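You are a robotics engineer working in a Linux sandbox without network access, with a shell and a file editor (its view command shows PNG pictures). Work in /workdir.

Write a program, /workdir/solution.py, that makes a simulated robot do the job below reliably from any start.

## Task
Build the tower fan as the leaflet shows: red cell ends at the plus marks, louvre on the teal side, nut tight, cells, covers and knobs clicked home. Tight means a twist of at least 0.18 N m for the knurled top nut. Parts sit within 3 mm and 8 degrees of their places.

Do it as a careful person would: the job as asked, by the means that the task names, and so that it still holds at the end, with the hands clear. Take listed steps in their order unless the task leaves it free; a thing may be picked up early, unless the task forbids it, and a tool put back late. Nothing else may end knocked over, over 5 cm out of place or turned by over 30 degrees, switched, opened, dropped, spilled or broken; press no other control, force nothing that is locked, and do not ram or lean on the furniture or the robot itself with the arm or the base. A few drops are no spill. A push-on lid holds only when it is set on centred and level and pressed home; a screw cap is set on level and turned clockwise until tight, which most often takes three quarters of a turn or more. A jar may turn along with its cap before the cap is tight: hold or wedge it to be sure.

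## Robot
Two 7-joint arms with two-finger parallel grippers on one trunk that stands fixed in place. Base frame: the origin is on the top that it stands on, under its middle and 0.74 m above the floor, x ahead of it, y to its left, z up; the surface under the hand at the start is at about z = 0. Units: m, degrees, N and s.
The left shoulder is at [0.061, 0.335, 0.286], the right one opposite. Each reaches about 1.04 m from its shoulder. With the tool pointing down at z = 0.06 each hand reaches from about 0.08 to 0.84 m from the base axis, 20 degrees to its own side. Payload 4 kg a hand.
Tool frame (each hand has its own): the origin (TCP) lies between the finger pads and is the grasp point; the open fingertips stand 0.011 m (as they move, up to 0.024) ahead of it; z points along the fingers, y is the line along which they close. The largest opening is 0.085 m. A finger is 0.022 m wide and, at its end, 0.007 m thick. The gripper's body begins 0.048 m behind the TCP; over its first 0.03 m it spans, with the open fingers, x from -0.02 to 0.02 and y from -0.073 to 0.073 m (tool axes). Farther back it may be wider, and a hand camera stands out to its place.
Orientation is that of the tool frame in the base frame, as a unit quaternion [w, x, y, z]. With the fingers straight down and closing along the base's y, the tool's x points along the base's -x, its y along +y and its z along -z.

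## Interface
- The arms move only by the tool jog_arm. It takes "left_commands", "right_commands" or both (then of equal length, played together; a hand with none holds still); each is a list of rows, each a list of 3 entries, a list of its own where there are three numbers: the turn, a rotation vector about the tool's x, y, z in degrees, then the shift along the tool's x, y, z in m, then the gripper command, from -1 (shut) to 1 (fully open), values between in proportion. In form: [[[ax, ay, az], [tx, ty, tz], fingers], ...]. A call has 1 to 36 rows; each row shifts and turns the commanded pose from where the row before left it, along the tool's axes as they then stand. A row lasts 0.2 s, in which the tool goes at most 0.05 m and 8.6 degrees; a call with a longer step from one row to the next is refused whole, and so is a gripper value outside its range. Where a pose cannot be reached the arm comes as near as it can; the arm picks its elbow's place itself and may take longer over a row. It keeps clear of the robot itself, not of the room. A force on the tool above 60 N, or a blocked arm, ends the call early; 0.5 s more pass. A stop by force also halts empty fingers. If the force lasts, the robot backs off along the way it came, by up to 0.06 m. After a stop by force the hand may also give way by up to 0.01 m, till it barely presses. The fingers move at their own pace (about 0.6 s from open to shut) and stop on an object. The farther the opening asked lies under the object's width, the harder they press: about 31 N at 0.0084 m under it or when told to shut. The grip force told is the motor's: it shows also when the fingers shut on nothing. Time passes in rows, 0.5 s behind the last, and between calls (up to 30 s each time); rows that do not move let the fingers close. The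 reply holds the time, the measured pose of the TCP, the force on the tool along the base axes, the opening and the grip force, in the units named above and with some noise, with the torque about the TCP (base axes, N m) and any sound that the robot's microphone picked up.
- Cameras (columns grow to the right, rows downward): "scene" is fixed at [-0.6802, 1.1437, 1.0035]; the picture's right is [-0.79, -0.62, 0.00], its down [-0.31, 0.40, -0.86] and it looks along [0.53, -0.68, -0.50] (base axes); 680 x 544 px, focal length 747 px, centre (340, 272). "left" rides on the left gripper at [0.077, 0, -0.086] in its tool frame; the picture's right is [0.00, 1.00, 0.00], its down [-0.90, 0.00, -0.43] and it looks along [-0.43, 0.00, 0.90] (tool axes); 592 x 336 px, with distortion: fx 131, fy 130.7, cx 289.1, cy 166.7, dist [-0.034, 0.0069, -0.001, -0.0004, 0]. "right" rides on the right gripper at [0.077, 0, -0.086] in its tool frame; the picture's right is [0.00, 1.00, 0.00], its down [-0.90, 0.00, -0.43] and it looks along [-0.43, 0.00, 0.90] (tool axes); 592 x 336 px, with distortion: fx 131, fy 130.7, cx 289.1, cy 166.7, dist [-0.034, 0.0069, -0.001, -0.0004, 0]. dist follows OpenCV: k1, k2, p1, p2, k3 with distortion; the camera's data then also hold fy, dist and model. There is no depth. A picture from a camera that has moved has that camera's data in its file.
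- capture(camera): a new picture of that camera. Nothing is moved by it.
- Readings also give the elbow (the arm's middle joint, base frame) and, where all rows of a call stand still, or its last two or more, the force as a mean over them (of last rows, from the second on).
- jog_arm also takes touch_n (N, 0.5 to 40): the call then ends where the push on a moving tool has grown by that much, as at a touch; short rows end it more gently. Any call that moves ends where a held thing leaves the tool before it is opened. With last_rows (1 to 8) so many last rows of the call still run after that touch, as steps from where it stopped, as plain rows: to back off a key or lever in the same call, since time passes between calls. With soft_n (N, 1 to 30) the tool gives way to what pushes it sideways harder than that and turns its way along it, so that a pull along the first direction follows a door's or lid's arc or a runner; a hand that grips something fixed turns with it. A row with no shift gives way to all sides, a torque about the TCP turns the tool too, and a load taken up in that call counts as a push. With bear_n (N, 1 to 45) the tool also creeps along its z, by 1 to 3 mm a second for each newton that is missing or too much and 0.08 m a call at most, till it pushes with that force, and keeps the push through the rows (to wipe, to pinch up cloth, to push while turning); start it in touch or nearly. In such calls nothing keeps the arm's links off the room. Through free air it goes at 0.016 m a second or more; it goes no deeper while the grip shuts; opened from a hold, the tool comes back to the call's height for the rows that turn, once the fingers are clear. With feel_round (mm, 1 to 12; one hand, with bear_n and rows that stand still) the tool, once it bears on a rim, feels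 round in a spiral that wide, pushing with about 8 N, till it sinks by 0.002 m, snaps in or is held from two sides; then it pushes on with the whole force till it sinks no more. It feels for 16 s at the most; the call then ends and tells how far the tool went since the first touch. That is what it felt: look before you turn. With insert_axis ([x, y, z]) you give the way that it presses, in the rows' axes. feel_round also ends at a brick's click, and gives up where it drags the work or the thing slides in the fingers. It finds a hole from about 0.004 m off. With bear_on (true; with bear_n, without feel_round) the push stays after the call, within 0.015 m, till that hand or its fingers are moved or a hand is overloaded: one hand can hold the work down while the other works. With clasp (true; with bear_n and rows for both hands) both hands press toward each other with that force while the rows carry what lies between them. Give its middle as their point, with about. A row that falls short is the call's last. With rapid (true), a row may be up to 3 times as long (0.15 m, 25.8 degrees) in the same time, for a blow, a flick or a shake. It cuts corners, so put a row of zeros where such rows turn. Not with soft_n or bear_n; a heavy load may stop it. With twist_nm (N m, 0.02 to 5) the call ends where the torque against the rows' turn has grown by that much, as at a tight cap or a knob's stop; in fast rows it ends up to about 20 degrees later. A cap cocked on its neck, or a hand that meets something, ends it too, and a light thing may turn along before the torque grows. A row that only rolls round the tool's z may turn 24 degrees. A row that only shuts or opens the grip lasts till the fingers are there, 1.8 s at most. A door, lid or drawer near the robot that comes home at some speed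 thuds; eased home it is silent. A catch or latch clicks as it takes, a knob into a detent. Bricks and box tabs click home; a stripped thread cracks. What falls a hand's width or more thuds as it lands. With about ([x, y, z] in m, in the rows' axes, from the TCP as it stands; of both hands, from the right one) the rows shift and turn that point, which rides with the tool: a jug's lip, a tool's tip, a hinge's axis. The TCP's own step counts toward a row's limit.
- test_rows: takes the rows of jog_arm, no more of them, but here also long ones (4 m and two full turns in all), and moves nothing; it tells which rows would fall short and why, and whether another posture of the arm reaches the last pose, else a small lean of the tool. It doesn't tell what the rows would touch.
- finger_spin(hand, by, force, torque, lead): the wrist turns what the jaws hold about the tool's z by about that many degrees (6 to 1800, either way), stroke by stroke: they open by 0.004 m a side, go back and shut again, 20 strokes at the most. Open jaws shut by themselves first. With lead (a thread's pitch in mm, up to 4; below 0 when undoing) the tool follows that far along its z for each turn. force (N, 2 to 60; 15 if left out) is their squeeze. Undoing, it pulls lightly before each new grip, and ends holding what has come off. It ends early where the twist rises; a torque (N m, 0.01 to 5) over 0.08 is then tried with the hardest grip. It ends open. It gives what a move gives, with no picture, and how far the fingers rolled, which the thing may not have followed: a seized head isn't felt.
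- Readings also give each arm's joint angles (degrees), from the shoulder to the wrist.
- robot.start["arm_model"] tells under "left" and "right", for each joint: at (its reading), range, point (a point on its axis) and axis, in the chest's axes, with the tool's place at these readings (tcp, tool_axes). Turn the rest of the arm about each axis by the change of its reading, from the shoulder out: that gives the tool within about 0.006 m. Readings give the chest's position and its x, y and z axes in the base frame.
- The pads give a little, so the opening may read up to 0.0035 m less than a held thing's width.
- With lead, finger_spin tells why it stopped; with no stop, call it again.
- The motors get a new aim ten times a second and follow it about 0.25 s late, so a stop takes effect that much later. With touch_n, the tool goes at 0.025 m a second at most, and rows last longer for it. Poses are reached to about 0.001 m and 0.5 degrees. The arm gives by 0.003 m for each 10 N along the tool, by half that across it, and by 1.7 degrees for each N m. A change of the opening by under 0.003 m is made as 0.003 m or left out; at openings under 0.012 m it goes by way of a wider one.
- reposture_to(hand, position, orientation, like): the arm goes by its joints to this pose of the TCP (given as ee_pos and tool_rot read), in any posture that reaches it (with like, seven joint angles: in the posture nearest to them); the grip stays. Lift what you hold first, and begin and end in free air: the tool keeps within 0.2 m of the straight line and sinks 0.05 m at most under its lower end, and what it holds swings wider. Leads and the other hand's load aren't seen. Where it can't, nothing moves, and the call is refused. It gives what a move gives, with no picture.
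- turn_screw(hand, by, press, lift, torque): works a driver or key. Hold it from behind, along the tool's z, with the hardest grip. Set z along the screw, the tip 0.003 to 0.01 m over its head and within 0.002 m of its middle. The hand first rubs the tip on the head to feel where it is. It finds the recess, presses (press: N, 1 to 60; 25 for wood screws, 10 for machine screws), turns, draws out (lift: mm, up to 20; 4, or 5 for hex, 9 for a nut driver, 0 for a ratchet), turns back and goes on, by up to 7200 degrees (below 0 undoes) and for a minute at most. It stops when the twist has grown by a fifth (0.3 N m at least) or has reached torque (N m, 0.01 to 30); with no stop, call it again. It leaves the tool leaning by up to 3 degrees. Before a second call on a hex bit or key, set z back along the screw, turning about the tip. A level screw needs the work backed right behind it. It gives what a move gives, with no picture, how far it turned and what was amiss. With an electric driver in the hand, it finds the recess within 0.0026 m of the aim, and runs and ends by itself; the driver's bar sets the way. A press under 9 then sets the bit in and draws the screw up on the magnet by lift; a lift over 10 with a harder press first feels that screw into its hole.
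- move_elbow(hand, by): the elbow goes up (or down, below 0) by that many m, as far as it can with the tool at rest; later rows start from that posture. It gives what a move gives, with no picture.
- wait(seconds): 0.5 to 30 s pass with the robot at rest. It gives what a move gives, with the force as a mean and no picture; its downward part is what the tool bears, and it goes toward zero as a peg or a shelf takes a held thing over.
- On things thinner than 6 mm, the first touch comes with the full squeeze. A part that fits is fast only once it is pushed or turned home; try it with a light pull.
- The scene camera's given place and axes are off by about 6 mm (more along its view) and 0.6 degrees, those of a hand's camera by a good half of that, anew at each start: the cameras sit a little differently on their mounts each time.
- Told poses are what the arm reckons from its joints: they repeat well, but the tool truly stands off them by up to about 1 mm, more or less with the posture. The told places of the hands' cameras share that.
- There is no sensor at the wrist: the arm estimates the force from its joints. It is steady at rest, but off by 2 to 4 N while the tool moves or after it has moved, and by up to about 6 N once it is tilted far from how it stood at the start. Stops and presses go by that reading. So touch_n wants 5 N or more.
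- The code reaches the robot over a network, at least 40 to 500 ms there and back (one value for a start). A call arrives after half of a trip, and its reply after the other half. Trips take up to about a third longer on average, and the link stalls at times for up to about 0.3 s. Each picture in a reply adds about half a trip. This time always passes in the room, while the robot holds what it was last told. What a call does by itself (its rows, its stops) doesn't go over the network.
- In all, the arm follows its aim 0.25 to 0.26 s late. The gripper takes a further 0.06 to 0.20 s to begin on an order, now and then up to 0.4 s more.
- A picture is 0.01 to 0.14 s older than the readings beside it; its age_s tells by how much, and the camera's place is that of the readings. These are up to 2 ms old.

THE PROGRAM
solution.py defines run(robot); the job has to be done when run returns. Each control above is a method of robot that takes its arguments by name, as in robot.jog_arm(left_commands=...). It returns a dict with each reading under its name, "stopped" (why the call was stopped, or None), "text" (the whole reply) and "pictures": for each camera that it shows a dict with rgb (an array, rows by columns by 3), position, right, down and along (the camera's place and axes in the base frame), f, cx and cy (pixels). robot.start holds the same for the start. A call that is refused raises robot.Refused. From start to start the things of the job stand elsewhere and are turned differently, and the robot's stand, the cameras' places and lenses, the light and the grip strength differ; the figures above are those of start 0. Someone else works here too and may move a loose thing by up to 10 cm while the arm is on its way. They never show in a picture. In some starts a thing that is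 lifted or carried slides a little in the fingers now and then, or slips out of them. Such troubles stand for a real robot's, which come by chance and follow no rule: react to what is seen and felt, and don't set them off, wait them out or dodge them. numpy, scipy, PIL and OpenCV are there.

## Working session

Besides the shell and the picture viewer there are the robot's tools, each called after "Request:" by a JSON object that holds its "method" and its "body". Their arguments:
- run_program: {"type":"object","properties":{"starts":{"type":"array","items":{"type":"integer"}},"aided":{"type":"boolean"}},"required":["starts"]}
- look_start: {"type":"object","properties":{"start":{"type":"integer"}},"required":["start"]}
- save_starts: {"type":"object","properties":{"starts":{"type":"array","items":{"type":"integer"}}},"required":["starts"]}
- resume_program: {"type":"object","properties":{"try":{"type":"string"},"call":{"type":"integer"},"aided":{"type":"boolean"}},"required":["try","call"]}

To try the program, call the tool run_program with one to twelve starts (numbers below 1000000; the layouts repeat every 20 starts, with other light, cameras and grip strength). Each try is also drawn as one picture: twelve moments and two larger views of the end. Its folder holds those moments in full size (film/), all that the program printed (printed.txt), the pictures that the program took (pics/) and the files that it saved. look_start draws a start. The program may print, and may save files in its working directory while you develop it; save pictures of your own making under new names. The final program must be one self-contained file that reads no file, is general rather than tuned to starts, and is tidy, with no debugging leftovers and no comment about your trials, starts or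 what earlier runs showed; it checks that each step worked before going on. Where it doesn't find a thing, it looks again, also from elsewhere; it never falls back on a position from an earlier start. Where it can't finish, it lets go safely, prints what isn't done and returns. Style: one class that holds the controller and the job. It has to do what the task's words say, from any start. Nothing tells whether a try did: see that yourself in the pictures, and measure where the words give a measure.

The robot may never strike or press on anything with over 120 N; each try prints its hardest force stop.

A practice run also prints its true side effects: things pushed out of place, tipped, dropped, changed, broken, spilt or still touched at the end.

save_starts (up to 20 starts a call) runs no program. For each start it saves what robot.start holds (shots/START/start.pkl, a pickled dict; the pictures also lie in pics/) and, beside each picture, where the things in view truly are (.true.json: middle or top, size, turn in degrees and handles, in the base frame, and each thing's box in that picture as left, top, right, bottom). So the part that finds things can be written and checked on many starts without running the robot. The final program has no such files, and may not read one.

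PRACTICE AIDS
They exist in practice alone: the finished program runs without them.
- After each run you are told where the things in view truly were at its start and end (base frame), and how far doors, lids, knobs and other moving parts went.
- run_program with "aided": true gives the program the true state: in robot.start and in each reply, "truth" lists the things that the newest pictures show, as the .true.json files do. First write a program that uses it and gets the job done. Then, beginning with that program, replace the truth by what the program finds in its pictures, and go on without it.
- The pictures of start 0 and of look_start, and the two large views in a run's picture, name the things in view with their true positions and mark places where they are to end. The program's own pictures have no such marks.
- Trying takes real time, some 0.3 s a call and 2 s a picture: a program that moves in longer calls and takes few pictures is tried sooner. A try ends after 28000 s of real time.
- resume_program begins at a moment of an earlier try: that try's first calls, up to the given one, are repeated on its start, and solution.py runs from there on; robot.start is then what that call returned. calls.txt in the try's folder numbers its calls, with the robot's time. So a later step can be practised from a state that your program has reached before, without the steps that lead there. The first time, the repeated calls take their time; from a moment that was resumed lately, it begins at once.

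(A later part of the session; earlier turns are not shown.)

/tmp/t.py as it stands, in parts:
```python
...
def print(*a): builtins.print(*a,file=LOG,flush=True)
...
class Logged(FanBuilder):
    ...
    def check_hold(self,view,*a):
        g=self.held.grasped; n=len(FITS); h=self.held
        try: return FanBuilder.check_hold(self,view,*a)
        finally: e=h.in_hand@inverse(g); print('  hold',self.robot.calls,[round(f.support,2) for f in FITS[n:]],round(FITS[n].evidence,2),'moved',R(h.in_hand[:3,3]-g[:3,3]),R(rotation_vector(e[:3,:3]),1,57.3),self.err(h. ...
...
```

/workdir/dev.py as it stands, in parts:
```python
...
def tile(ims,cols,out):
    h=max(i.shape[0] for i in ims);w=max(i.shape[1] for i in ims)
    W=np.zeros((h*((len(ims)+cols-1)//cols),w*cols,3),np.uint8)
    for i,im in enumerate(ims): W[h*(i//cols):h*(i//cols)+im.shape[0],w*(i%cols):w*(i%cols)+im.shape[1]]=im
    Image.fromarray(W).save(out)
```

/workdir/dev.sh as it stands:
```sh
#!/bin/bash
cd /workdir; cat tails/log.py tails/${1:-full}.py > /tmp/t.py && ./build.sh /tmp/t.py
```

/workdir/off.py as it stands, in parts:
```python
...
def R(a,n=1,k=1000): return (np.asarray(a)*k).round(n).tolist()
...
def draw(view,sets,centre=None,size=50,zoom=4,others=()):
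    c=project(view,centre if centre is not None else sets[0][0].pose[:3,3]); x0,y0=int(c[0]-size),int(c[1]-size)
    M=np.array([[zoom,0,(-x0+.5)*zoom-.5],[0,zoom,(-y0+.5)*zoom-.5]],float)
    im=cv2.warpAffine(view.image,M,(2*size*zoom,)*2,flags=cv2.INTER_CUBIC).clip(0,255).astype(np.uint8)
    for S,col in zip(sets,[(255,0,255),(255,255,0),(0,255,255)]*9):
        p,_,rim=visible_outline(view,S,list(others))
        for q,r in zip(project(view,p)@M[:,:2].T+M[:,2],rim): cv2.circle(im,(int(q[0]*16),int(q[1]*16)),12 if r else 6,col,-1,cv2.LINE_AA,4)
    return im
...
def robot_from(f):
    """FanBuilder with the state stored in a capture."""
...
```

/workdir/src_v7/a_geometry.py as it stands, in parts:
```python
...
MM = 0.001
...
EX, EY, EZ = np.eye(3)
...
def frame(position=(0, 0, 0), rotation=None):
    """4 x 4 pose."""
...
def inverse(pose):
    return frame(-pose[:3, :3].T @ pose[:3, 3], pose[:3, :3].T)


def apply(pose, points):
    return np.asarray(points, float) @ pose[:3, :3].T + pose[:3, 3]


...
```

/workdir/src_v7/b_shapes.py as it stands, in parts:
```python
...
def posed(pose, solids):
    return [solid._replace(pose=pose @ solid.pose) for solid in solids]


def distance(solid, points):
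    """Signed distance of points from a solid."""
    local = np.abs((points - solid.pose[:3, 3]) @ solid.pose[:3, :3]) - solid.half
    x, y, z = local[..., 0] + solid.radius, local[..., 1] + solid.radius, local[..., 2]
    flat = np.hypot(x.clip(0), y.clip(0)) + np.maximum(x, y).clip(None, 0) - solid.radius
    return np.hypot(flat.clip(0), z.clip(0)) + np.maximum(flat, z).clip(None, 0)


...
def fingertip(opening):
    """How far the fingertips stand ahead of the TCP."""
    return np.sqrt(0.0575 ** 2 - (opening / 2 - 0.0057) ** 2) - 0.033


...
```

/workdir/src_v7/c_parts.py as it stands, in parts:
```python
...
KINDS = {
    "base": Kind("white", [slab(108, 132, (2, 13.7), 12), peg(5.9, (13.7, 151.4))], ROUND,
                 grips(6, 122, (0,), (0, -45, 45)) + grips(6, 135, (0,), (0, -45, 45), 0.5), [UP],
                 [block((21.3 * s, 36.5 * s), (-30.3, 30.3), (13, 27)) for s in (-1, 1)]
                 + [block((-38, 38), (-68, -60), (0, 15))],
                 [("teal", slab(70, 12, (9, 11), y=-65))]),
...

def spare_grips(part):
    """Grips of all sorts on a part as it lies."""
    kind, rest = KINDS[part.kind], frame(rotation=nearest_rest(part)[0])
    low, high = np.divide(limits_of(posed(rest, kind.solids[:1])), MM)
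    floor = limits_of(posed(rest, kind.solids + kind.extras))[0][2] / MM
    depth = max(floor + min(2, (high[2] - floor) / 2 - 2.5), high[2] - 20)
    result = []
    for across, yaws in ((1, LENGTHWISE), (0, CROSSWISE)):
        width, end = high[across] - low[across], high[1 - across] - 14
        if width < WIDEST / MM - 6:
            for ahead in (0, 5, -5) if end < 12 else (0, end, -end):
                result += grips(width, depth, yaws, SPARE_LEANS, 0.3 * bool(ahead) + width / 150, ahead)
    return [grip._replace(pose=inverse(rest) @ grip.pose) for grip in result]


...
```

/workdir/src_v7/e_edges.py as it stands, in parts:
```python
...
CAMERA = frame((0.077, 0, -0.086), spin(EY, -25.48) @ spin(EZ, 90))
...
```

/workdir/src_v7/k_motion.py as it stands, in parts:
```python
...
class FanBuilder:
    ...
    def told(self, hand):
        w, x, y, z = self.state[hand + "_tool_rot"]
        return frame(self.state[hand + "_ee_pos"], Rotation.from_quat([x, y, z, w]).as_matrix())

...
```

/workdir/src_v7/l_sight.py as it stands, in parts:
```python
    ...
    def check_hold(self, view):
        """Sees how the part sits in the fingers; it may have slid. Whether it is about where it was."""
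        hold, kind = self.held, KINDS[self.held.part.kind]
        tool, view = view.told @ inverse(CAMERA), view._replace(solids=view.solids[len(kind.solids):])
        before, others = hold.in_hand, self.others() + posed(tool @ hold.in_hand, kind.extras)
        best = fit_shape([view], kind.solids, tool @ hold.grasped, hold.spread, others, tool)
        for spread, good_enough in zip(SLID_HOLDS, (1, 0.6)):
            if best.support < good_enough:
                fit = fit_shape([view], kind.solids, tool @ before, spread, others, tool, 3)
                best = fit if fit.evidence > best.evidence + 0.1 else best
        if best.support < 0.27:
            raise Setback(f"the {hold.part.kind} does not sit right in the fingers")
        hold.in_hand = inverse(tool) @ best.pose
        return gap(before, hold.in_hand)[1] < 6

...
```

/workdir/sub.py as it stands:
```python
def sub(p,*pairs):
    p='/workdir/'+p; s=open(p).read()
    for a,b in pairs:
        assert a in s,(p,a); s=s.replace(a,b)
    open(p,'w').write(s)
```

```bash
cd /workdir && cat src/e_edges.py | sed -n 1,232p
```

```text
# ---------------------------------------------------------------- fitting shapes to pictures

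View = namedtuple("View", "hand image told pose lens solids beads clear tint")
Edges = namedtuple("Edges", "points pull rim offsets strength peaks")
Fit = namedtuple("Fit", "pose support evidence")
CAMERA = frame((0.077, 0, -0.086), spin(EY, -25.48) @ spin(EZ, 90))
DRAWS = np.random.default_rng(1).normal(size=(1500, 6)).clip(-2.2, 2.2) * np.linspace(0, 1, 1500)[:, None] ** 0.2


def looking_at(place, reach, azimuth, elevation):
    """The tool's pose for its camera to look at a place from some distance and direction."""
    camera = pointing_down(azimuth, elevation - 90) @ spin(EZ, 90)
    return frame(place - reach * camera[:, 2], camera) @ inverse(CAMERA)


def project(view, points):
    """Where points show in a picture; those behind the camera land outside it."""
    local = (points - view.pose[:3, 3]) @ view.pose[:3, :3]
    x, y = ((local[..., k] / local[..., 2].clip(1e-3)).clip(-3, 3) for k in (0, 1))
    fx, fy, cx, cy, k1, k2, p1, p2, k3 = view.lens
    r = x * x + y * y
    scale = 1 + r * (k1 + r * (k2 + r * k3))
    pixels = np.stack([fx * (x * scale + 2 * p1 * x * y + p2 * (r + 2 * x * x)) + cx,
                       fy * (y * scale + p1 * (r + 2 * y * y) + 2 * p2 * x * y) + cy], -1)
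    return np.where(local[..., 2:] > 0.01, pixels, -99.0)


def back_project(view, pixels, height=0.0):
    """The points at a height that pixels show; far away for those that look upward."""
    fx, fy, cx, cy, *distortion = view.lens
    flat = cv2.undistortPoints(pixels.reshape(-1, 1, 2).astype(float),
                               np.array([[fx, 0, cx], [0, fy, cy], [0, 0, 1]]), np.array(distortion))[:, 0]
    rays = np.column_stack([flat, np.ones(len(flat))]) @ view.pose[:3, :3].T
    return view.pose[:3, 3] + rays * (height - view.pose[2, 3]) / rays[:, 2:].clip(None, -1e-3)


def in_picture(view, pixels, border=3):
    return ((pixels > border) & (pixels < np.array(view.image.shape[1::-1]) - 1 - border)).all(-1)


def sample(image, pixels):
    flat = pixels.reshape(-1, 2).astype(np.float32)
    grid = np.resize(flat, (len(flat) // 1000 + 1, 1000, 2))
    values = cv2.remap(image, grid, None, cv2.INTER_LINEAR, borderMode=cv2.BORDER_REPLICATE)
    return values.reshape(-1, *image.shape[2:])[:len(flat)].reshape(pixels.shape[:-1] + image.shape[2:])


def hidden(points, eye, solids, beads=None):
    """Which points the solids and spheres hide from an eye."""
    result = np.zeros(len(points), bool)
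    if not len(points):
        return result
    rays = eye - points
    middle = points.mean(0)
    spread, sight = np.linalg.norm(points - middle, axis=1).max(), eye - middle
    for solid in solids:
        offset = solid.pose[:3, 3] - middle
        beside = offset - sight * np.clip(offset @ sight / (sight @ sight), 0, 1)
        if np.linalg.norm(beside) > spread + np.linalg.norm(solid.half):
            continue
        start, way = (points - solid.pose[:3, 3]) @ solid.pose[:3, :3], rays @ solid.pose[:3, :3] + 1e-12
        half = solid.half - 0.4 * MM
        if solid.radius < solid.half[0] - 1e-9:
            half = half - np.array([0.3, 0.3, 0]) * solid.radius
        ends = np.sort([(-half - start) / way, (half - start) / way], axis=0)
        enter, leave = ends[0].max(1).clip(0), ends[1].min(1).clip(None, 1)
        crossed = enter < leave
        if solid.radius >= solid.half[0] - 1e-9:
            nearest = (-(start * way)[:, :2].sum(1) / (way * way)[:, :2].sum(1)).clip(enter, leave)
            crossed &= np.linalg.norm((start + nearest[:, None] * way)[:, :2], axis=1) < half[0]
        result |= crossed
    if beads is not None:
        toward = unit(-rays)
        along = (toward @ (beads[:, :3] - eye).T).clip(0, np.linalg.norm(rays, axis=1)[:, None])
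        squared = ((beads[:, :3] - eye) ** 2).sum(1) - 2 * along * (toward @ (beads[:, :3] - eye).T) + along ** 2
        result |= (squared < beads[:, 3] ** 2).any(1)
    return result


def perimeter(solid, spacing):
    """Points round a solid's cross-section, and their outward normals."""
    corners = (solid.half[:2] - solid.radius) * np.array([[1, 1], [-1, 1], [-1, -1], [1, -1]])
    points, normals = [], []
    for k, corner in enumerate(corners):
        count = max(3, int(np.ceil(1.57 * solid.radius / spacing))) if solid.radius else 0
        angles = (k + (np.arange(count) + 0.5) / max(count, 1)) * np.pi / 2
        arc = np.column_stack([np.cos(angles), np.sin(angles)])
        side = corners[(k + 1) % 4] - corner
        count = int(np.ceil(np.linalg.norm(side) / spacing - 1e-6))
        normal = np.array([-np.sin(k * np.pi / 2), np.cos(k * np.pi / 2)])
        points += [corner + solid.radius * arc,
                   corner + solid.radius * normal + np.outer((np.arange(count) + 0.5) / max(count, 1), side)]
        normals += [arc, np.tile(normal, (count, 1))]
    return np.vstack(points), np.vstack(normals)


def outline(solid, eye, spacing):
    """Points on the edges of a solid that face an eye, their tangents, and which of them are on its silhouette."""
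    eye = apply(inverse(solid.pose), eye)
    ring, normals = perimeter(solid, spacing)
    facing = ((eye[:2] - ring) * normals).sum(1) > 0
    rows = []
    for sign in (1, -1):
        lid = sign * eye[2] > solid.half[2]
        height = np.full(len(ring), sign * solid.half[2])
        rows.append(np.column_stack([ring, height, -normals[:, 1], normals[:, 0], 0 * height, facing != lid])
                    [facing | lid])
    count = int(np.ceil(2 * solid.half[2] / spacing))
    heights = ((np.arange(count) + 0.5) / count * 2 - 1) * solid.half[2]
    turning = facing != np.roll(facing, -1)
    sharp = facing & ((normals * np.roll(normals, -1, 0)).sum(1) < 0.5)
    for k in np.flatnonzero(turning | sharp):
        between = normals[k] + normals[(k + 1) % len(ring)]
        centre = np.sign(between) * (solid.half[:2] - solid.radius)
        away = eye[:2] - centre
        share = min(solid.radius / np.linalg.norm(away), 1)
        across = np.array([-away[1], away[0]]) * np.sqrt(1 - share ** 2)
        x, y = centre + solid.radius * unit(share * away + across * np.sign(across @ between))
        rows.append(np.array([(x, y, z, 0, 0, 1, turning[k]) for z in heights]))
    rows = np.vstack(rows)
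    return apply(solid.pose, rows[:, :3]), rows[:, 3:6] @ solid.pose[:3, :3].T, rows[:, 6] > 0


def visible_outline(view, solids, others, spacing=2.0):
    """The edge points of solids that a view can show, about `spacing` pixels apart."""
    eye = view.pose[:3, 3]
    spacing *= np.linalg.norm(solids[0].pose[:3, 3] - eye) / view.lens[0]
    points, tangents, rim = map(np.concatenate, zip(*(outline(solid, eye, spacing) for solid in solids)))
    keep = in_picture(view, project(view, points))
    keep[keep] = ~hidden(points[keep], eye, solids + others + view.solids, view.beads)
    return points[keep], tangents[keep], rim[keep]


def measure(view, solids, others, reach):
    """The picture's contrast across each visible edge point of the solids, up to `reach` pixels from it."""
    points, tangents, rim = visible_outline(view, solids, others)
    pixels = project(view, points)
    slopes = np.stack([project(view, points + 1e-4 * axis) - pixels for axis in np.eye(3)], -1) / 1e-4
    along = unit((slopes @ tangents[..., None])[..., 0])
    across = along[:, ::-1] * (1, -1)
    offsets = np.arange(-np.ceil(reach) - 1, np.ceil(reach) + 1.1, 0.5)
    lines = pixels[:, None] + offsets[:, None] * across[:, None]
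    profile = sum(sample(view.image, lines + shift * along[:, None]) for shift in (-0.8, 0, 0.8)) / 3
    slope = gaussian_filter1d(profile, 1.0, axis=1, order=1, mode="nearest") * 2
    grey = slope.mean(2, keepdims=True)
    slope = np.sqrt(grey[..., 0] ** 2 + 2 * ((slope - grey) ** 2).mean(2))
    before, after = np.roll(slope, 1, 1), np.roll(slope, -1, 1)
    is_peak = (slope > before) & (slope >= after) & (np.abs(offsets) < offsets[-1] - 0.7)
    peaks = np.where(is_peak, offsets + 0.25 * (after - before) / (2 * slope - before - after + 1e-6), 99.0)
    return Edges(points, (across[:, None] @ slopes)[:, 0], rim, offsets, slope ** 2 / (slope ** 2 + 7.0 ** 2), peaks)


def leverage(edges, pivot):
    """By how many pixels each edge point moves across its edge for a twist in the pivot's axes."""
    turn = np.cross(edges.points - pivot[:3, 3], edges.pull)
    return np.hstack([edges.pull @ pivot[:3, :3], turn @ pivot[:3, :3]])


def nearest_peaks(edges, expected, window):
    """For each edge point the likeliest contrast peak near its expected offset, and how much that counts."""
    weights = edges.strength * np.exp(-0.5 * ((edges.peaks - expected[:, None]) / window) ** 2)
    best = (np.arange(len(weights)), weights.argmax(1))
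    return edges.peaks[best], weights[best] * np.where(edges.rim, 1.0, 0.5)


def merits(edges, offsets):
    """How well each set of offsets (sets x points) lies on contrast peaks."""
    closeness = np.exp(-0.5 * ((edges.peaks[:, None] - edges.offsets[:, None]) / 0.8) ** 2)
    table = (edges.strength[:, None] * closeness).max(2) * np.where(edges.rim, 1.0, 0.5)[:, None]
    index = np.rint(2 * (offsets - edges.offsets[0])).astype(int).clip(0, len(edges.offsets) - 1)
    return table[np.arange(len(table)), index].sum(1)


def settle(edge_sets, levers, start, sigma, prior):
    """The parameters, from `start` on, that bring the edge points onto peaks; `prior` and `sigma` hold them."""
    values = start
    for window in (1.3, 1.0, 0.7, 0.6):
        normal, right = np.eye(len(sigma)), prior / sigma
        for edges, lever in zip(edge_sets, levers):
            peaks, weights = nearest_peaks(edges, lever @ values, window)
            weighted = (lever * sigma).T * weights / 0.6 ** 2
            normal, right = normal + weighted @ (lever * sigma), right + weighted @ peaks
        values = np.linalg.solve(normal, right) * sigma
    return values


def fit_shape(views, solids, pose, spread, others=(), pivot=None, rounds=2):
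    """Fits solids at about `pose` to the pictures' edges.

    `spread` is how far it may be off along and about the pivot's axes (mm and degrees).
    """
    sigma = np.r_[np.multiply(spread[:3], MM), np.radians(spread[3:])] + 1e-7
    pivot = frame(pose[:3, 3]) if pivot is None else pivot
    in_pivot, total = inverse(pivot) @ pose, np.zeros(6)
    size = max(np.linalg.norm(apply(in_pivot, s.pose[:3, 3])) + np.linalg.norm(s.half) for s in solids)
    slack = 2 * max(sigma[:3].max(), size * sigma[3:].max())
    for attempt in range(rounds):
        reaches = [2 if attempt else min(2 + slack * v.lens[0] / gap(v.pose, pose)[0], 14) for v in views]
        edge_sets = [measure(view, posed(pose, solids), list(others), reach) for view, reach in zip(views, reaches)]
        levers = [leverage(edges, twisted(pivot, total)) for edges in edge_sets]
        twist = np.zeros(6)
        if not attempt:
            merit = sum(merits(edges, (DRAWS * sigma) @ lever.T) for edges, lever in zip(edge_sets, levers))
            twist = DRAWS[np.argmax(merit - 0.4 * ((DRAWS * (sigma > 1e-6)) ** 2).sum(1))] * sigma
        twist = settle(edge_sets, levers, twist, sigma, -total)
        total = total + twist
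        pose = twisted(pivot, total) @ in_pivot
    found = np.concatenate([nearest_peaks(e, lever @ twist, 0.7)[1][e.rim] for e, lever in zip(edge_sets, levers)])
    return Fit(pose, float(found.sum() / (len(found) + 3)), float(found.sum() / (len(found) + 19)))


def fit_mount(views, solids, pose, others=()):
    """A hand camera's offset on its mount and the pose of an upright thing, from several views of that thing."""
    sigma = np.r_[3 * MM, 3 * MM, 6 * MM, np.radians([0.35] * 3), np.full(2, 10 * MM), np.radians(3)]
    total = np.zeros(9)
    for attempt in range(5):
        views = [view._replace(pose=twisted(view.told, total[:6])) for view in views]
        edge_sets = [measure(view, posed(pose, solids), list(others), 2 if attempt else 9) for view in views]
        levers = [np.hstack([-leverage(edges, view.pose), leverage(edges, frame(pose[:3, 3]))[:, [0, 1, 5]]])
                  for edges, view in zip(edge_sets, views)]
        change = np.zeros(9)
        if not attempt:
            draws = np.random.default_rng(2).normal(size=(6000, 9)) * sigma * np.r_[[0.7] * 6, [0.3] * 3]
            change = draws[np.argmax(sum(merits(e, draws @ lever.T) for e, lever in zip(edge_sets, levers)))]
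        change = settle(edge_sets, levers, change, sigma, -total)
        total += change
        pose = shifted(frame(pose[:3, 3], spin(EZ, np.degrees(change[8])) @ pose[:3, :3]), np.r_[change[6:8], 0])
    support = [nearest_peaks(e, lever @ change, 0.7)[1][e.rim].sum() / (e.rim.sum() + 1)
               for e, lever in zip(edge_sets, levers)]
    return total[:6], pose, sorted(support)[1]
```

```bash
cd /workdir && cat > h8.py <<'EOF'
exec(open('/workdir/off.py').read())
ims=[]
for f in sys.argv[1:]:
    s,v,d=robot_from(glob.glob('runs/'+f+'*')[0]); h=s.held; kind=KINDS[h.part.kind]
    tool=v.told@inverse(CAMERA); vv=v._replace(solids=v.solids[len(kind.solids):])
    s.check_hold(v)
    im=draw(vv,[posed(tool@h.grasped,kind.solids),posed(tool@h.in_hand,kind.solids)],apply(tool,[0,0,.01]),110,3); ims.append(im)
tile(ims,2,'v/a.png')
EOF
export OMP_NUM_THREADS=1; python h8.py 027_start139/cap_0396 027_start139/cap_0399; sed -n 578,587p runs/027_start142/calls.txt
```

```text
578 1096.8 s jog_arm
579 1098.0 s jog_arm
580 1099.4 s jog_arm
581 1099.5 s capture
582 1101.8 s jog_arm
583 1104.6 s jog_arm
584 1109.1 s jog_arm
585 1110.7 s jog_arm
586 1114.3 s jog_arm
587 1115.3 s jog_arm
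```

View /workdir/v/a.png

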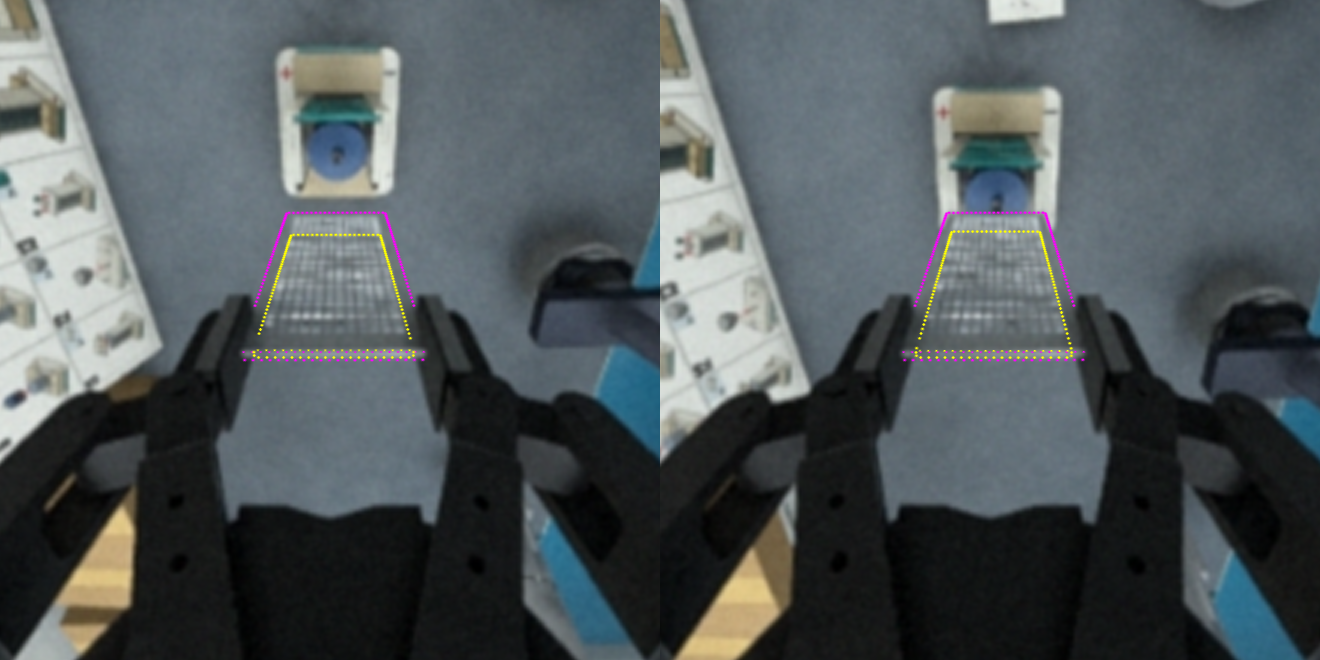

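```bash
cd /workdir && cat > q7.py <<'EOF'
import re,glob,numpy as np,collections
rows=[]
for f in sorted(glob.glob('runs/0*/log.txt')):
    step=''
    for l in open(f):
        if l.startswith('=='): step=l.split(' call')[0][3:]
        m=re.match(r'  hold (\d+) (\[.*?\]) ([\d.]+) moved (\[.*?\]) (\[.*?\]) err (\[.*?\]).*nominal (\[.*?\])',l)
        if m: rows.append((f[5:17],step,int(m[1]),eval(m[2]),*(np.array(eval(m[k])) for k in (4,5,6,7))))
print(len(rows))
seen=set()
for r in rows:
    e=np.linalg.norm(r[6]); n=np.linalg.norm(r[7]); mv=np.linalg.norm(r[4])
    if (mv>7 or e>6) and (r[0],r[1]) not in seen:
        seen.add((r[0],r[1])); print(r[0],r[1],r[2],r[3],'mv',r[4].round(0),r[5][1],'err %.0f nominal %.0f'%(e,n))
EOF
python q7.py; grep -n "def lattice" -A6 src/f_finding.py
```

```text
1752
019_start111 first drum 239 [0.53, 0.67] mv [-4. -0.  4.] -1.0 err 7 nominal 2
019_start112 first knob 512 [0.69, 0.71] mv [-1.  0.  0.] 0.0 err 408 nominal 407
019_start113 first drum 236 [0.33, 0.47, 0.49] mv [-5.  1.  4.] -1.8 err 6 nominal 1
019_start113 second drum 260 [0.43, 0.57, 0.58] mv [-4.  0.  5.] -1.4 err 8 nominal 2
019_start115 nut 477 [0.33, 0.37, 0.56] mv [-6. -0. -2.] 0.1 err 6 nominal 1
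019_start115 first knob 611 [0.29, 0.58, 0.58] mv [5. 0. 3.] 2.4 err 7 nominal 2
019_start116 first knob 622 [0.67, 0.72] mv [-1.  0. -0.] 0.0 err 340 nominal 341
019_start117 louvre 448 [0.59, 0.68, 0.72] mv [ 0. -0.  7.] 1.2 err 1 nominal 7
019_start117 first knob 685 [0.69, 0.68] mv [ 0. -0.  1.] 0.0 err 442 nominal 442
019_start118 second knob 560 [0.75, 0.76] mv [-0. -0. -0.] 0.1 err 70 nominal 69
019_start119 second knob 672 [0.46, 0.54, 0.61] mv [-4.  0.  6.] 2.0 err 5 nominal 2
020_start112 louvre 390 [0.61, 0.66] mv [5. 3. 1.] 6.7 err 7 nominal 2
020_start112 first knob 566 [0.71, 0.71] mv [-0.  0. -0.] 0.0 err 408 nominal 408
020_start115 nut 535 [0.24, 0.27, 0.56] mv [-8.  0.  1.] 2.0 err 8 nominal 1
020_start115 second knob 607 [0.64, 0.73] mv [-1.  0.  0.] 0.0 err 69 nominal 68
020_start121 louvre 407 [0.56, 0.56, 0.73] mv [1. 0. 9.] 1.4 err 4 nominal 8
020_start122 first cover 133 [0.39, 0.3, 0.31] mv [ 0. -0. -0.] -0.1 err 19 nominal 19
020_start122 second knob 769 [0.74, 0.75] mv [-1. -0. -0.] -0.1 err 71 nominal 71
020_start123 second knob 570 [0.68, 0.69] mv [-1.  0. -0.] -0.1 err 70 nominal 70
020_start124 first knob 532 [0.69, 0.7] mv [-1.  0. -0.] 0.0 err 326 nominal 326
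020_start126 second knob 645 [0.74, 0.74] mv [-1.  0. -0.] -0.1 err 56 nominal 56
023_start127 first knob 511 [0.67, 0.67] mv [-0.  0. -0.] 0.0 err 510 nominal 510
023_start134 second side 324 [0.51, 0.58, 0.61] mv [0. 1. 2.] 2.2 err 11 nominal 13
023_start134 first knob 756 [0.47, 0.48, 0.48] mv [-1.  0. -1.] -0.0 err 414 nominal 414
023_start135 second knob 541 [0.73, 0.74] mv [-1.  0. -1.] -0.0 err 70 nominal 68
023_start136 first knob 527 [0.69, 0.72] mv [-1.  0. -0.] 0.0 err 339 nominal 340
027_start139 mesh 396 [0.36, 0.68] mv [-17.  -0.  16.] -3.6 err 22 nominal 2
027_start139 first knob 744 [0.69, 0.7] mv [-1. -0. -0.] -0.1 err 348 nominal 347
027_start140 second cell 111 [0.47, 0.57, 0.58] mv [ 4. -0. -7.] 5.6 err 7 nominal 2
027_start141 second side 402 [0.57, 0.7] mv [-0.  0.  7.] -1.4 err 3 nominal 10
027_start141 top plate 506 [0.6, 0.71] mv [1. 0. 0.] -0.7 err 6 nominal 6
027_start142 second knob 817 [0.7, 0.71] mv [ 0.  0. -0.] 0.0 err 54 nominal 54
027_start146 second knob 607 [0.71, 0.74] mv [0. 0. 0.] 0.1 err 67 nominal 68
027_start147 first knob 604 [0.52, 0.53, 0.54] mv [-1.  0. -0.] -0.1 err 509 nominal 509
027_start148 second knob 582 [0.73, 0.75] mv [-1.  0. -0.] -0.1 err 68 nominal 68
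87:def lattice(area, height):
88-    """Points a CELL apart over an area (its x limits and its y limits), as x by y by 3."""
89-    x, y = (np.arange(low, high + CELL / 2, CELL) for low, high in area)
90-    return np.stack(np.broadcast_arrays(x[:, None], y, height), -1)
91-
92-
93-def stencils(kind, pose):
```

```bash
cd /workdir && python - <<'EOF'
from sub import sub
sub('src/l_sight.py',("""                best = fit if fit.evidence > best.evidence + 0.1 else best
""","""                if fit.evidence > best.evidence + 0.1 and is_between_pads(kind, inverse(tool) @ fit.pose, hold.width):
                    best = fit
"""))
sub('src/c_parts.py',("""def spare_grips(part):""",'''def is_between_pads(kind, in_hand, width):
    """Whether the fingers could hold a part at that pose in the tool's frame."""
    pads = np.array([(x, 0, z) for x in range(-11, 12, 2) for z in range(-36, 1, 2)]) * MM + fingertip(width) * EZ
    return min(distance(solid, pads).min() for solid in posed(in_hand, kind.solids)) < 2 * MM


def spare_grips(part):'''))
EOF
export OMP_NUM_THREADS=1; python h8.py 027_start139/cap_0396 027_start139/cap_0399
python - <<'EOF'
exec(open('/workdir/off.py').read())
for n,k in KINDS.items():
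    print(n,all(is_between_pads(k,inverse(g.pose),g.width) for g in k.grips),end='; ')
for f in ('0396','0399','0402'):
    s,v,d=robot_from(glob.glob('runs/027_start139/cap_'+f+'*')[0]); h=s.held; h.in_hand=h.grasped
    s.check_hold(v); print(R(h.in_hand[:3,3]-h.grasped[:3,3]))
EOF
grep -ho "heard: [a-z, ]*" runs/0*/log.txt | sed 's/ stopped.*//' | sort | uniq -c | sort -rn | head; grep -l "pop" runs/0*/log.txt
```

```text
base True; rack True; cell True; cover True; motor True; drum True; side True; louvre True; mesh True; plate True; nut True; knob True; [-16.8, -0.3, 16.2]
[-0.8, 0.2, 0.5]
[-17.9, -0.4, 17.9]
    218 heard: snap 
     23 heard: snap
      9 heard: thud
```

```bash
cd /workdir && python - <<'EOF'
from sub import sub
sub('src/c_parts.py',("for solid in posed(in_hand, kind.solids)) < 2 * MM","for solid in posed(in_hand, kind.solids)) < 0"))
EOF
export OMP_NUM_THREADS=1
python - <<'EOF'
exec(open('/workdir/off.py').read())
for n,k in KINDS.items():
    print(n,all(is_between_pads(k,inverse(g.pose),g.width) for g in k.grips),end='; ')
for f in ('0396','0399','0402'):
    s,v,d=robot_from(glob.glob('runs/027_start139/cap_'+f+'*')[0]); h=s.held; h.in_hand=h.grasped
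    s.check_hold(v); print(R(h.in_hand[:3,3]-h.grasped[:3,3]))
EOF
cat src/f_finding.py
```

```text
base True; rack True; cell True; cover True; motor True; drum True; side True; louvre True; mesh True; plate True; nut True; knob True; [-0.8, -0.0, 0.5]
[-0.8, 0.2, 0.5]
[-1.0, -0.0, 0.6]


# ---------------------------------------------------------------- finding things by their colours

# Limits of log red/green, log blue/green and log brightness, each against the table beside the spot,
# and how softly they end.
ANY = (-9, 9)
COLOURS = {
    "table": ((-0.03, 0.03), (-0.03, 0.03), (-0.3, 0.12), (0.04, 0.04, 0.2)),
    "white": ((0.0, 0.13), (-0.19, -0.08), (0.1, 9), (0.08, 0.05, 0.4)),
    "cream": ((0.08, 0.25), (-0.36, -0.21), (0.2, 9), (0.08, 0.05, 0.4)),
    "shadow": ((-0.04, 0.04), (-0.04, 0.04), (-0.8, 0), (0.05, 0.05, 0.2)),
    "grey": ((-0.05, 0.3), (-0.4, 0.05), (-9, 9), (0.08, 0.08, 1)),
    "tan": ((0.1, 0.4), (-0.8, -0.24), (-1, 9), (0.08, 0.06, 0.4)),
    "pale": ((-0.04, 0.12), (-0.12, 0.04), (0.28, 9), (0.08, 0.06, 0.26)),
    "dark": ((-0.05, 0.6), (-0.6, 0.05), (-9, -0.3), (0.08, 0.08, 0.27)),
    "black": ((-0.2, 0.3), (-0.3, 0.2), (-9, -1.0), (0.2, 0.2, 0.6)),
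    "green": ((-9, -0.4), (-9, -0.35), ANY, (0.25, 0.17, 1)),
    "red": ((0.45, 9), (-0.35, 0.15), ANY, (0.28, 0.15, 1)),
    "teal": ((-9, -0.35), (-0.17, 0.05), ANY, (0.25, 0.1, 1)),
    "blue": ((-9, -0.15), (0.18, 9), ANY, (0.12, 0.1, 1)),
}
LIGHT_COLOURS = ("white", "cream", "tan", "pale", "grey")  # these cannot be told apart in glare
Sighting = namedtuple("Sighting", "pose score support")
UNSEEN = Sighting(None, 0.0, 0.0)
CELL = 3 * MM
TABLE_GREY = 105
WORKTOP = ((-0.18, 0.6), (-0.84, 0.66))
OFF_THE_TABLE = [block((-9e5, -150), (-9e5, 9e5), (-9e5, 2))] + [
    block((-9e5, 9e5), y, (-9e5, 2)) for y in ((-9e5, -810), (630, 9e5))]


def score_of(seen):
    return seen.score


def make_view(hand, picture, mount, opening, solids):
    """A hand camera's picture, with what the robot leaves clear in it, its tints against the table and its glare."""
    axes = np.column_stack([picture[name] for name in ("right", "down", "along")])
    told = frame(picture["position"], Rotation.from_matrix(axes).as_matrix())
    lens = (picture["f"], picture["fy"], picture["cx"], picture["cy"], *picture["dist"])
    beads = hand_beads(opening)
    beads = beads[beads[:, 0] < 0.03]
    beads = np.column_stack([apply(told @ inverse(CAMERA), beads[:, :3]), beads[:, 3] + 1.5 * MM])
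    image = cv2.GaussianBlur(picture["rgb"].astype(np.float32), (0, 0), 0.5)
    view = View(hand, image, told, twisted(told, mount), lens, solids, beads, None, None)

    size, logs = image.shape[1::-1], np.log(image + 3)
    tint = np.dstack([logs[..., 0] - logs[..., 1], logs[..., 2] - logs[..., 1], logs.mean(2)])
    coarse = cv2.resize(tint, None, fx=0.25, fy=0.25, interpolation=cv2.INTER_AREA)
    points = back_project(view, 4.0 * np.indices(coarse.shape[:2])[::-1].transpose(1, 2, 0) + 1.5)
    clear = ~hidden(points, view.pose[:3, 3], solids, beads).reshape(coarse.shape[:2])
    on_table = clear & (np.abs(points[:, :2] - (0.16, -0.07)) < (0.23, 0.46)).all(1).reshape(clear.shape)
    table = np.median(coarse[on_table if on_table.sum() > 50 else clear], axis=0)
    gain = np.float32(np.clip(TABLE_GREY / np.exp(table[2]), 1, 2))
    for _ in range(3):
        weight = (clear * np.exp(-0.5 * (((coarse - table) / (0.03, 0.03, 0.2)) ** 2).sum(2)))[..., None]
        spread = cv2.GaussianBlur(np.dstack([weight * (coarse - table), weight]), (0, 0), 4)
        table = table + spread[..., :3] / (spread[..., 3:] + 0.05)
    glare = (image[..., :2].max(2) > 247) & (image[..., :2].min(2) > 215)
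    tint = np.dstack([tint - cv2.resize(table, size), glare]).astype(np.float32)
    return view._replace(image=image * gain, clear=cv2.resize(clear.astype(np.float32), size), tint=tint)


def coloured(tints, colour):
    """How well tints match a colour, from 0 to 1."""
    *limits, softness = COLOURS[colour]
    low, high = np.array(limits).T
    match = (1 - np.maximum(low - tints[..., :3], tints[..., :3] - high) / softness).clip(0, 1).prod(-1)
    return np.maximum(match, tints[..., 3]) if colour in LIGHT_COLOURS else match


def colour_share(views, points, colour, others=()):
    """How much of a colour the views show at each point, and how well they see it."""
    total, seen = np.zeros(len(points)), np.zeros(len(points))
    for view in views:
        eye = view.pose[:3, 3]
        weight = (0.3 / np.linalg.norm(points - eye, axis=1).clip(0.2)) ** 3
        near = np.flatnonzero(weight > 0.1)
        pixels = project(view, points[near])
        weight = weight[near] * in_picture(view, pixels) * sample(view.clear, pixels) * ~hidden(points[near], eye, others)
        total[near] += weight * coloured(sample(view.tint, pixels), colour)
        seen[near] += weight
    return total / (seen + 0.03), seen


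def lattice(area, height):
    """Points a CELL apart over an area (its x limits and its y limits), as x by y by 3."""
    x, y = (np.arange(low, high + CELL / 2, CELL) for low, high in area)
    return np.stack(np.broadcast_arrays(x[:, None], y, height), -1)


def stencils(kind, pose):
    """A level slice through each coloured piece of a thing, and the table round it, with a weight for each point."""
    result = []
    for colour, solid in [(kind.colour, kind.solids[0])] + kind.spots:
        solid = posed(pose, [solid])[0]
        extent = np.abs(solid.pose[:3, :3]) @ solid.half
        reach = np.ceil((np.abs(solid.pose[:2, 3] - pose[:2, 3]) + extent[:2]) / CELL + 3) * CELL
        height = solid.pose[2, 3] + extent[2] * (0.95 if abs(solid.pose[2, 2]) > 0.9 or not solid.radius else 0.4)
        points = lattice(np.column_stack([pose[:2, 3] - reach, pose[:2, 3] + reach]), height)
        apart = distance(solid, points)
        inside, ring = apart < 0, (apart > CELL) & (apart < 3 * CELL)
        result.append((colour, points, inside / max(inside.sum(), 1) - ring / ring.sum()))
    reach = np.ceil(radius_of(kind) / CELL + 9) * CELL
    points = lattice(pose[:2, 3:] + (-reach, reach), 0)
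    ring = np.abs(np.linalg.norm((points - pose[:3, 3])[..., :2], axis=2) - reach + 2 * CELL) < 2 * CELL
    return result + [("table", points, ring / ring.sum())]


def radius_of(kind):
    return np.linalg.norm(kind.solids[0].half[:2]) if kind.solids[0].radius < kind.solids[0].half[0] else kind.solids[0].half.max()


def overall(scores):
    """One score from those of a thing's stencils."""
    *pieces, table = np.clip(scores, 0, 1)
    return (np.exp(np.log(np.add(pieces, 0.03)).mean(0)) - 0.03) * np.minimum(table / 0.6, 1)


def likeness(views, kind, pose, others=()):
    """How well the views show a thing's colours inside it and not round it, from 0 to 1."""
    scores = []
    for colour, points, weights in stencils(kind, pose):
        shares, seen = colour_share(views, points[weights != 0], colour, others)
        seen, inside = seen.clip(0, 0.3), weights[weights != 0] > 0
        scores.append(np.subtract(*(shares[k] @ seen[k] / (seen[k].sum() + 0.02 * k.sum() + 1e-9) for k in (inside, ~inside))))
    return float(max(overall(scores), 0))


def likely_poses(views, kind, rest, area, others, count):
    """The likeliest free places in an area for a thing that rests like `rest`, but for its place and its yaw."""
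    first = posed(rest, kind.solids)[0]
    is_round = first.radius >= first.half[0] and abs(first.pose[2, 2]) > 0.9
    yaws = [0] if is_round else np.arange(0, 360 if kind.spots else 180, 5 if first.half.max() > 0.05 else 10)
    padded = np.array(area) + np.array([-1, 1]) * np.ceil(first.half.max() / CELL + 6) * CELL
    maps, scores = {}, []
    for yaw in yaws:
        pieces = []
        for colour, points, weights in stencils(kind, standing(0, 0, 0, yaw) @ rest):
            layer = colour, round(points[0, 0, 2], 3)
            if layer not in maps:
                grid = lattice(padded, layer[1])
                maps[layer] = colour_share(views, grid.reshape(-1, 3), colour)[0].reshape(grid.shape[:2])
            pieces.append(cv2.filter2D(maps[layer], -1, weights))
        scores.append(overall(pieces))
    best, turn = np.max(scores, 0), np.argmax(scores, 0)
    within = ((grid[..., :2] >= np.array(area)[:, 0]) & (grid[..., :2] <= np.array(area)[:, 1])).all(-1)
    peaks = np.argwhere(within & (best == maximum_filter(best, 7)) & (best > 0.02))
    poses = [standing(*grid[i, j, :2], 0, yaws[turn[i, j]]) @ rest for i, j in peaks[np.argsort(-best[tuple(peaks.T)])]]
    return list(itertools.islice((pose for pose in poses if is_free(kind, pose, others)), count))


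def is_free(kind, pose, others):
    """Whether a thing can be at `pose` without lying deep in other things."""
    beads = beads_in(posed(pose, kind.solids[:1]))
    return clearance(others, beads[None, :, :3], beads[:, 3])[0] > -5 * MM


def nearest_views(views, pose, count):
    """The views that see a place from nearest."""
    seen = [colour_share([view], pose[None, :3, 3], "table")[1][0] for view in views]
    return [views[k] for k in np.argsort(seen)[::-1][:count] if seen[k] > 0]


def sighting(views, kind, pose, others):
    """A thing fitted near `pose` on the table, and how sure it is that it is there, from 0 to 1."""
    views = nearest_views(views, pose, 6)
    if not views:
        return Sighting(pose, 0.0, 0.0)
    fit = fit_shape(views, kind.solids, pose, (3, 3, 0, 0, 0, 3), others + posed(pose, kind.extras))
    return Sighting(fit.pose, float(np.sqrt(fit.support * likeness(views, kind, fit.pose, others))), fit.support)


def front_wall(views, others):
    """Solids for the cartons and the leaning leaflet that stand where the free table ends."""
    grid = lattice(((0.3, 0.62), WORKTOP[1]), 0)
    shares, seen = colour_share(views, grid.reshape(-1, 3), "table", others)
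    evidence = gaussian_filter1d(((shares - 0.35) * seen.clip(0, 0.2)).reshape(grid.shape[:2]), 3, axis=1).cumsum(0)
    known = evidence.max(0) > 0.8
    y = grid[0, :, 1]
    front = np.interp(y, y[known], grid[evidence.argmax(0), 0, 0][known]) if known.any() else np.full(len(y), 0.38)
    solids = []
    for strip in np.array_split(np.arange(len(y)), 25):
        x, across = np.percentile(front[strip], 25) / MM, (y[strip[0]] / MM - 2, y[strip[-1]] / MM + 2)
        solids += [block((x, 900), across, (0, 185)), block((x + 50, 900), across, (0, 290))]
    return solids
```

```bash
cd /workdir && cat src/g_strays.py; ./dev.sh
```

```text
# ---------------------------------------------------------------- finding a part that lies anyhow

# What a part may look like from any side, in light or shade, where that differs from its colour from above.
ANY_SIDE = {"cover": "tan", "motor": "grey", "nut": "grey"}
# The face of a part that is plain while the one opposite is not: its direction, and half its size (mm).
PLAIN_FACES = {"cover": (EZ, (33, 11, 11)), "knob": (EZ, (3.5, 3.5, 7)), "nut": (EZ, (6, 6, 10)), "side": (EX, (5, 24, 50))}
VOXEL = 4 * MM


def surprise(view, colour, things, room):
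    """For each pixel, how much better a colour explains it than the table and the known things do, from -1 to 1."""
    size = view.image.shape[1::-1]
    pixels = 2.0 * np.indices((size[1] // 2, size[0] // 2))[::-1].transpose(1, 2, 0) + 0.5
    points = back_project(view, pixels)

    def covered(solids):
        mask = hidden(points, view.pose[:3, 3], solids).reshape(pixels.shape[:2])
        return cv2.resize(cv2.dilate(mask.astype(np.float32), np.ones((3, 3))), size)

    table = coloured(view.tint, "table")
    match = coloured(view.tint, colour) * (1 - 0.7 * table)
    explained = np.maximum(np.maximum(table, 0.7 * coloured(view.tint, "shadow")), covered(room + OFF_THE_TABLE))
    for thing in things:
        if in_picture(view, project(view, thing.pose[:3, 3]), -100):
            kind = KINDS[thing.kind]
            looks = np.maximum(coloured(view.tint, kind.colour), coloured(view.tint, ANY_SIDE.get(thing.kind, kind.colour)))
            explained = np.maximum(explained, covered(bulk(thing)) * np.maximum(looks, 0.4))
            for spot_colour, solid in kind.spots:
                explained = np.maximum(explained, covered(posed(thing.pose, [solid])) * coloured(view.tint, spot_colour))
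    return cv2.GaussianBlur((match - explained).astype(np.float32), (0, 0), 1.0)


def surprise_in_space(views, maps, grid, others):
    """The views' mean surprise at each point of a grid; low inside known things."""
    points = grid.reshape(-1, 3)
    pixels = [project(view, points) for view in views]
    values = np.array([sample(image, at) for image, at in zip(maps, pixels)])
    seen = np.array([in_picture(view, at) * sample(view.clear, at) for view, at in zip(views, pixels)])
    open_points = np.flatnonzero((values * seen).max(0) > -0.1)
    for k, view in enumerate(views):
        seen[k, open_points] *= ~hidden(points[open_points], view.pose[:3, 3], others)
    result = ((values * seen).sum(0) - 0.25) / (seen.sum(0) + 1.2)
    inside = clearance(others, points[open_points, None], np.zeros(1), VOXEL) < -MM
    result[open_points[inside]] = -1
    return result.reshape(grid.shape[:3])


def is_round(solid):
    return solid.radius >= solid.half[0]


def levelled(kind, pose):
    """A round part spun about its axis, so that its y is level."""
    axis = pose[:3, :3] @ kind.solids[0].pose[:3, 2]
    if not is_round(kind.solids[0]) or abs(axis[2]) > 0.99:
        return pose
    y = unit(np.cross(EZ, axis))
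    axes = (axis, y, np.cross(axis, y)) if kind.turns is KEYED else (np.cross(y, axis), y, axis)
    return frame(pose[:3, 3], np.column_stack(axes))


def filling_poses(kind, space, corner, count):
    """Unlike poses in which a part takes in much of the surprise in a space, each with how much."""
    rng, body = np.random.default_rng(3), kind.solids[0]
    points = apply(body.pose, rng.uniform(-1, 1, (400, 3)) * body.half)
    points = points[distance(body, points) < 0][:70]
    size = np.linalg.norm(body.half)

    def fill(places, rotations):
        index = (points @ rotations.transpose(0, 2, 1) + places[:, None] - corner) / VOXEL
        return map_coordinates(space, index.transpose(2, 0, 1), order=1, cval=-1.0).mean(1)

    odds = gaussian_filter(space, body.half.min() / VOXEL / 2).clip(0.01).ravel() ** 4
    places = corner + VOXEL * np.column_stack(np.unravel_index(rng.choice(odds.size, 12000, p=odds / odds.sum()), space.shape))
    rotations = Rotation.random(len(places), rng).as_matrix()
    rotations[::2] = turns(EZ, rng.uniform(0, 7, 6000)) @ np.array(kind.rests)[rng.integers(len(kind.rests), size=6000)]
    keep = spread_out(places, fill(places, rotations), 2 * size, 100)[:400]
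    places, rotations = places[keep], rotations[keep]
    best = fill(places, rotations)
    for stride in np.geomspace(size / 6, MM, 60):
        there = places + rng.normal(0, stride, places.shape)
        turned = Rotation.from_rotvec(rng.normal(0, stride / size, places.shape)).as_matrix() @ rotations
        values = fill(there, turned)
        better = values > best
        places[better], rotations[better], best[better] = there[better], turned[better], values[better]
    found = []
    for k in np.argsort(-best):
        pose = frame(places[k], rotations[k])
        near = [other for other in found if np.linalg.norm(other[:3, 3] - places[k]) < size]
        if len(found) < count and len(near) < count / 2 and not any(alike(body, pose, other) for other in near):
            found.append(pose)
    return found, lambda pose: float(fill(pose[None, :3, 3], pose[None, :3, :3])[0])


def spread_out(places, values, spacing, most):
    """The indices of places from the best on, with no more than `most` in any cube of some size."""
    counts, result = Counter(), []
    for k in np.argsort(-values):
        cube = tuple(places[k] // spacing)
        counts[cube] += 1
        if counts[cube] <= most:
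            result.append(k)
    return result


def unrest(kind, pose, others):
    """By how much a part at a pose would float, or lie inside other things."""
    rims = [(solid.pose, perimeter(solid, 5 * MM)[0], z) for solid in posed(pose, kind.solids + kind.extras)
            for z in np.linspace(-1, 1, 5) * solid.half[2]]
    points = np.vstack([apply(at, np.insert(rim, 2, z, axis=1)) for at, rim, z in rims])
    return abs(min(distance(solid, points).min() for solid in others + [TABLE]))


def alike(solid, a, b):
    """Whether a solid takes up much the same room at two poses."""
    cosines = np.abs(np.diag((a @ solid.pose)[:3, :3].T @ (b @ solid.pose)[:3, :3]))
    turned = cosines[2 if is_round(solid) else 0:].min() < np.cos(min(0.4, 0.007 / solid.half.max()))
    return not turned and np.linalg.norm(a[:3, 3] - b[:3, 3]) < 7 * MM


def roughness(views, pose, normal, half, others):
    """How unevenly bright a face of a part looks, from 0 to 1; 0.5 if it does not show."""
    grid = np.array(list(itertools.product(np.linspace(-1, 1, 13), repeat=2)))
    axis = np.abs(normal).argmax()
    points = apply(pose, np.insert(grid, axis, normal[axis], axis=1) * half * MM)
    total, weights = 0.025, 0.05
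    for view in views:
        eye, pixels = view.pose[:3, 3], project(view, points)
        seen = in_picture(view, pixels) & ~hidden(points, eye, others + view.solids, view.beads)
        weight = max(unit(eye - points.mean(0)) @ pose[:3, :3] @ normal - 0.3, 0) * seen.mean() ** 4
        if weight:
            total, weights = total + weight * min(sample(view.tint, pixels[seen])[:, 2].std() / 0.16, 1), weights + weight
    return total / weights


def right_way_round(views, name, pose, others):
    """How well the marks that tell a part's ends or faces apart agree with a pose, from -1 to 1."""
    if name == "plate":
        return fit_shape(views, KINDS[name].extras[:2], pose, (1, 1, 1, 0, 0, 0), others + posed(pose, KINDS[name].solids)).support
    if name in PLAIN_FACES:
        normal, half = PLAIN_FACES[name]
        return roughness(views, pose, -normal, half, others) - roughness(views, pose, normal, half, others)
    return sum(colour_share(views, apply(pose, solid.pose[None, :3, 3]), colour, others)[0][0]
               for colour, solid in KINDS[name].spots if colour == "red")


def lying_poses(kind, pose, others):
    """The ways in which a part near a pose could lie flat on what is under it."""
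    under = [limits_of([solid])[1][2] for solid in others
             if solid.pose[2, 3] < pose[2, 3] and distance(solid, np.r_[pose[:2, 3], solid.pose[2, 3]]) < 0]
    longest = pose[:3, np.argmax(np.diff(limits_of(kind.solids), axis=0))]
    heading = np.degrees(np.arctan2(longest[1], longest[0]))
    return [standing(*pose[:2, 3], max(under, default=0), heading + turn) @ resting(kind, rest) for rest in kind.rests
            for turn in range(0, 360, 90 if kind.turns is not ROUND else 360 if abs(rest[2, 2]) > 0.9 else 20)]


def find_stray(views, name, place, seats, things, room):
    """The best sighting, round a place or in one of the seats, of a part that may lie anyhow and on anything."""
    kind, others = KINDS[name], [solid for thing in things for solid in bulk(thing)]
    maps = [surprise(view, ANY_SIDE.get(name, kind.colour), things, room) for view in views]
    corner = np.r_[place[:2] - 32 * VOXEL, -VOXEL]
    grid = corner + VOXEL * np.indices((65, 65, 50)).transpose(1, 2, 3, 0)
    poses, fill = filling_poses(kind, surprise_in_space(views, maps, grid, others + [TABLE]), corner, 30)
    swing = min(14, 0.25 / np.linalg.norm(kind.solids[0].half))
    free, flat = np.repeat((3, swing), 3), (3, 3, 0, 0, 0, swing)

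    def fitted(pose, spread, favour=0.0):
        fit = fit_shape(views, kind.solids, pose, spread, others, rounds=3)
        doubt = np.clip(unrest(kind, fit.pose, others) / (30 * MM) - 0.07, 0, 0.15)
        return Sighting(fit.pose, fit.evidence + 0.5 * fill(fit.pose) - doubt + favour, fit.support)

    best = max((fitted(pose, free) for pose in poses), key=score_of)
    for jolt in DRAWS[-12:] * free * np.repeat((MM, np.radians(1)), 3):
        best = max(best, fitted(twisted(best.pose, jolt), free), key=score_of)
    middle = frame(np.mean(limits_of(kind.solids), axis=0))
    flips = [middle @ frame(rotation=spin(axis, 180)) @ inverse(middle) for axis in (EX, EY, EZ)]
    found = [best] + [fitted(best.pose @ flip, 0.6 * free) for flip in flips]
    found += [fitted(pose, flat, 0.1) for pose in lying_poses(kind, best.pose, others)]
    found += [fitted(seat, (0.7, 0.7, 1.5, 0.5, 0.5, 0.5), 0.1) for seat in seats]
    best = max(sorted(found, key=score_of)[-10:],
               key=lambda seen: seen.score + 0.3 * right_way_round(views, name, seen.pose, others))
    return best._replace(pose=levelled(kind, righted(kind, best.pose)))
```

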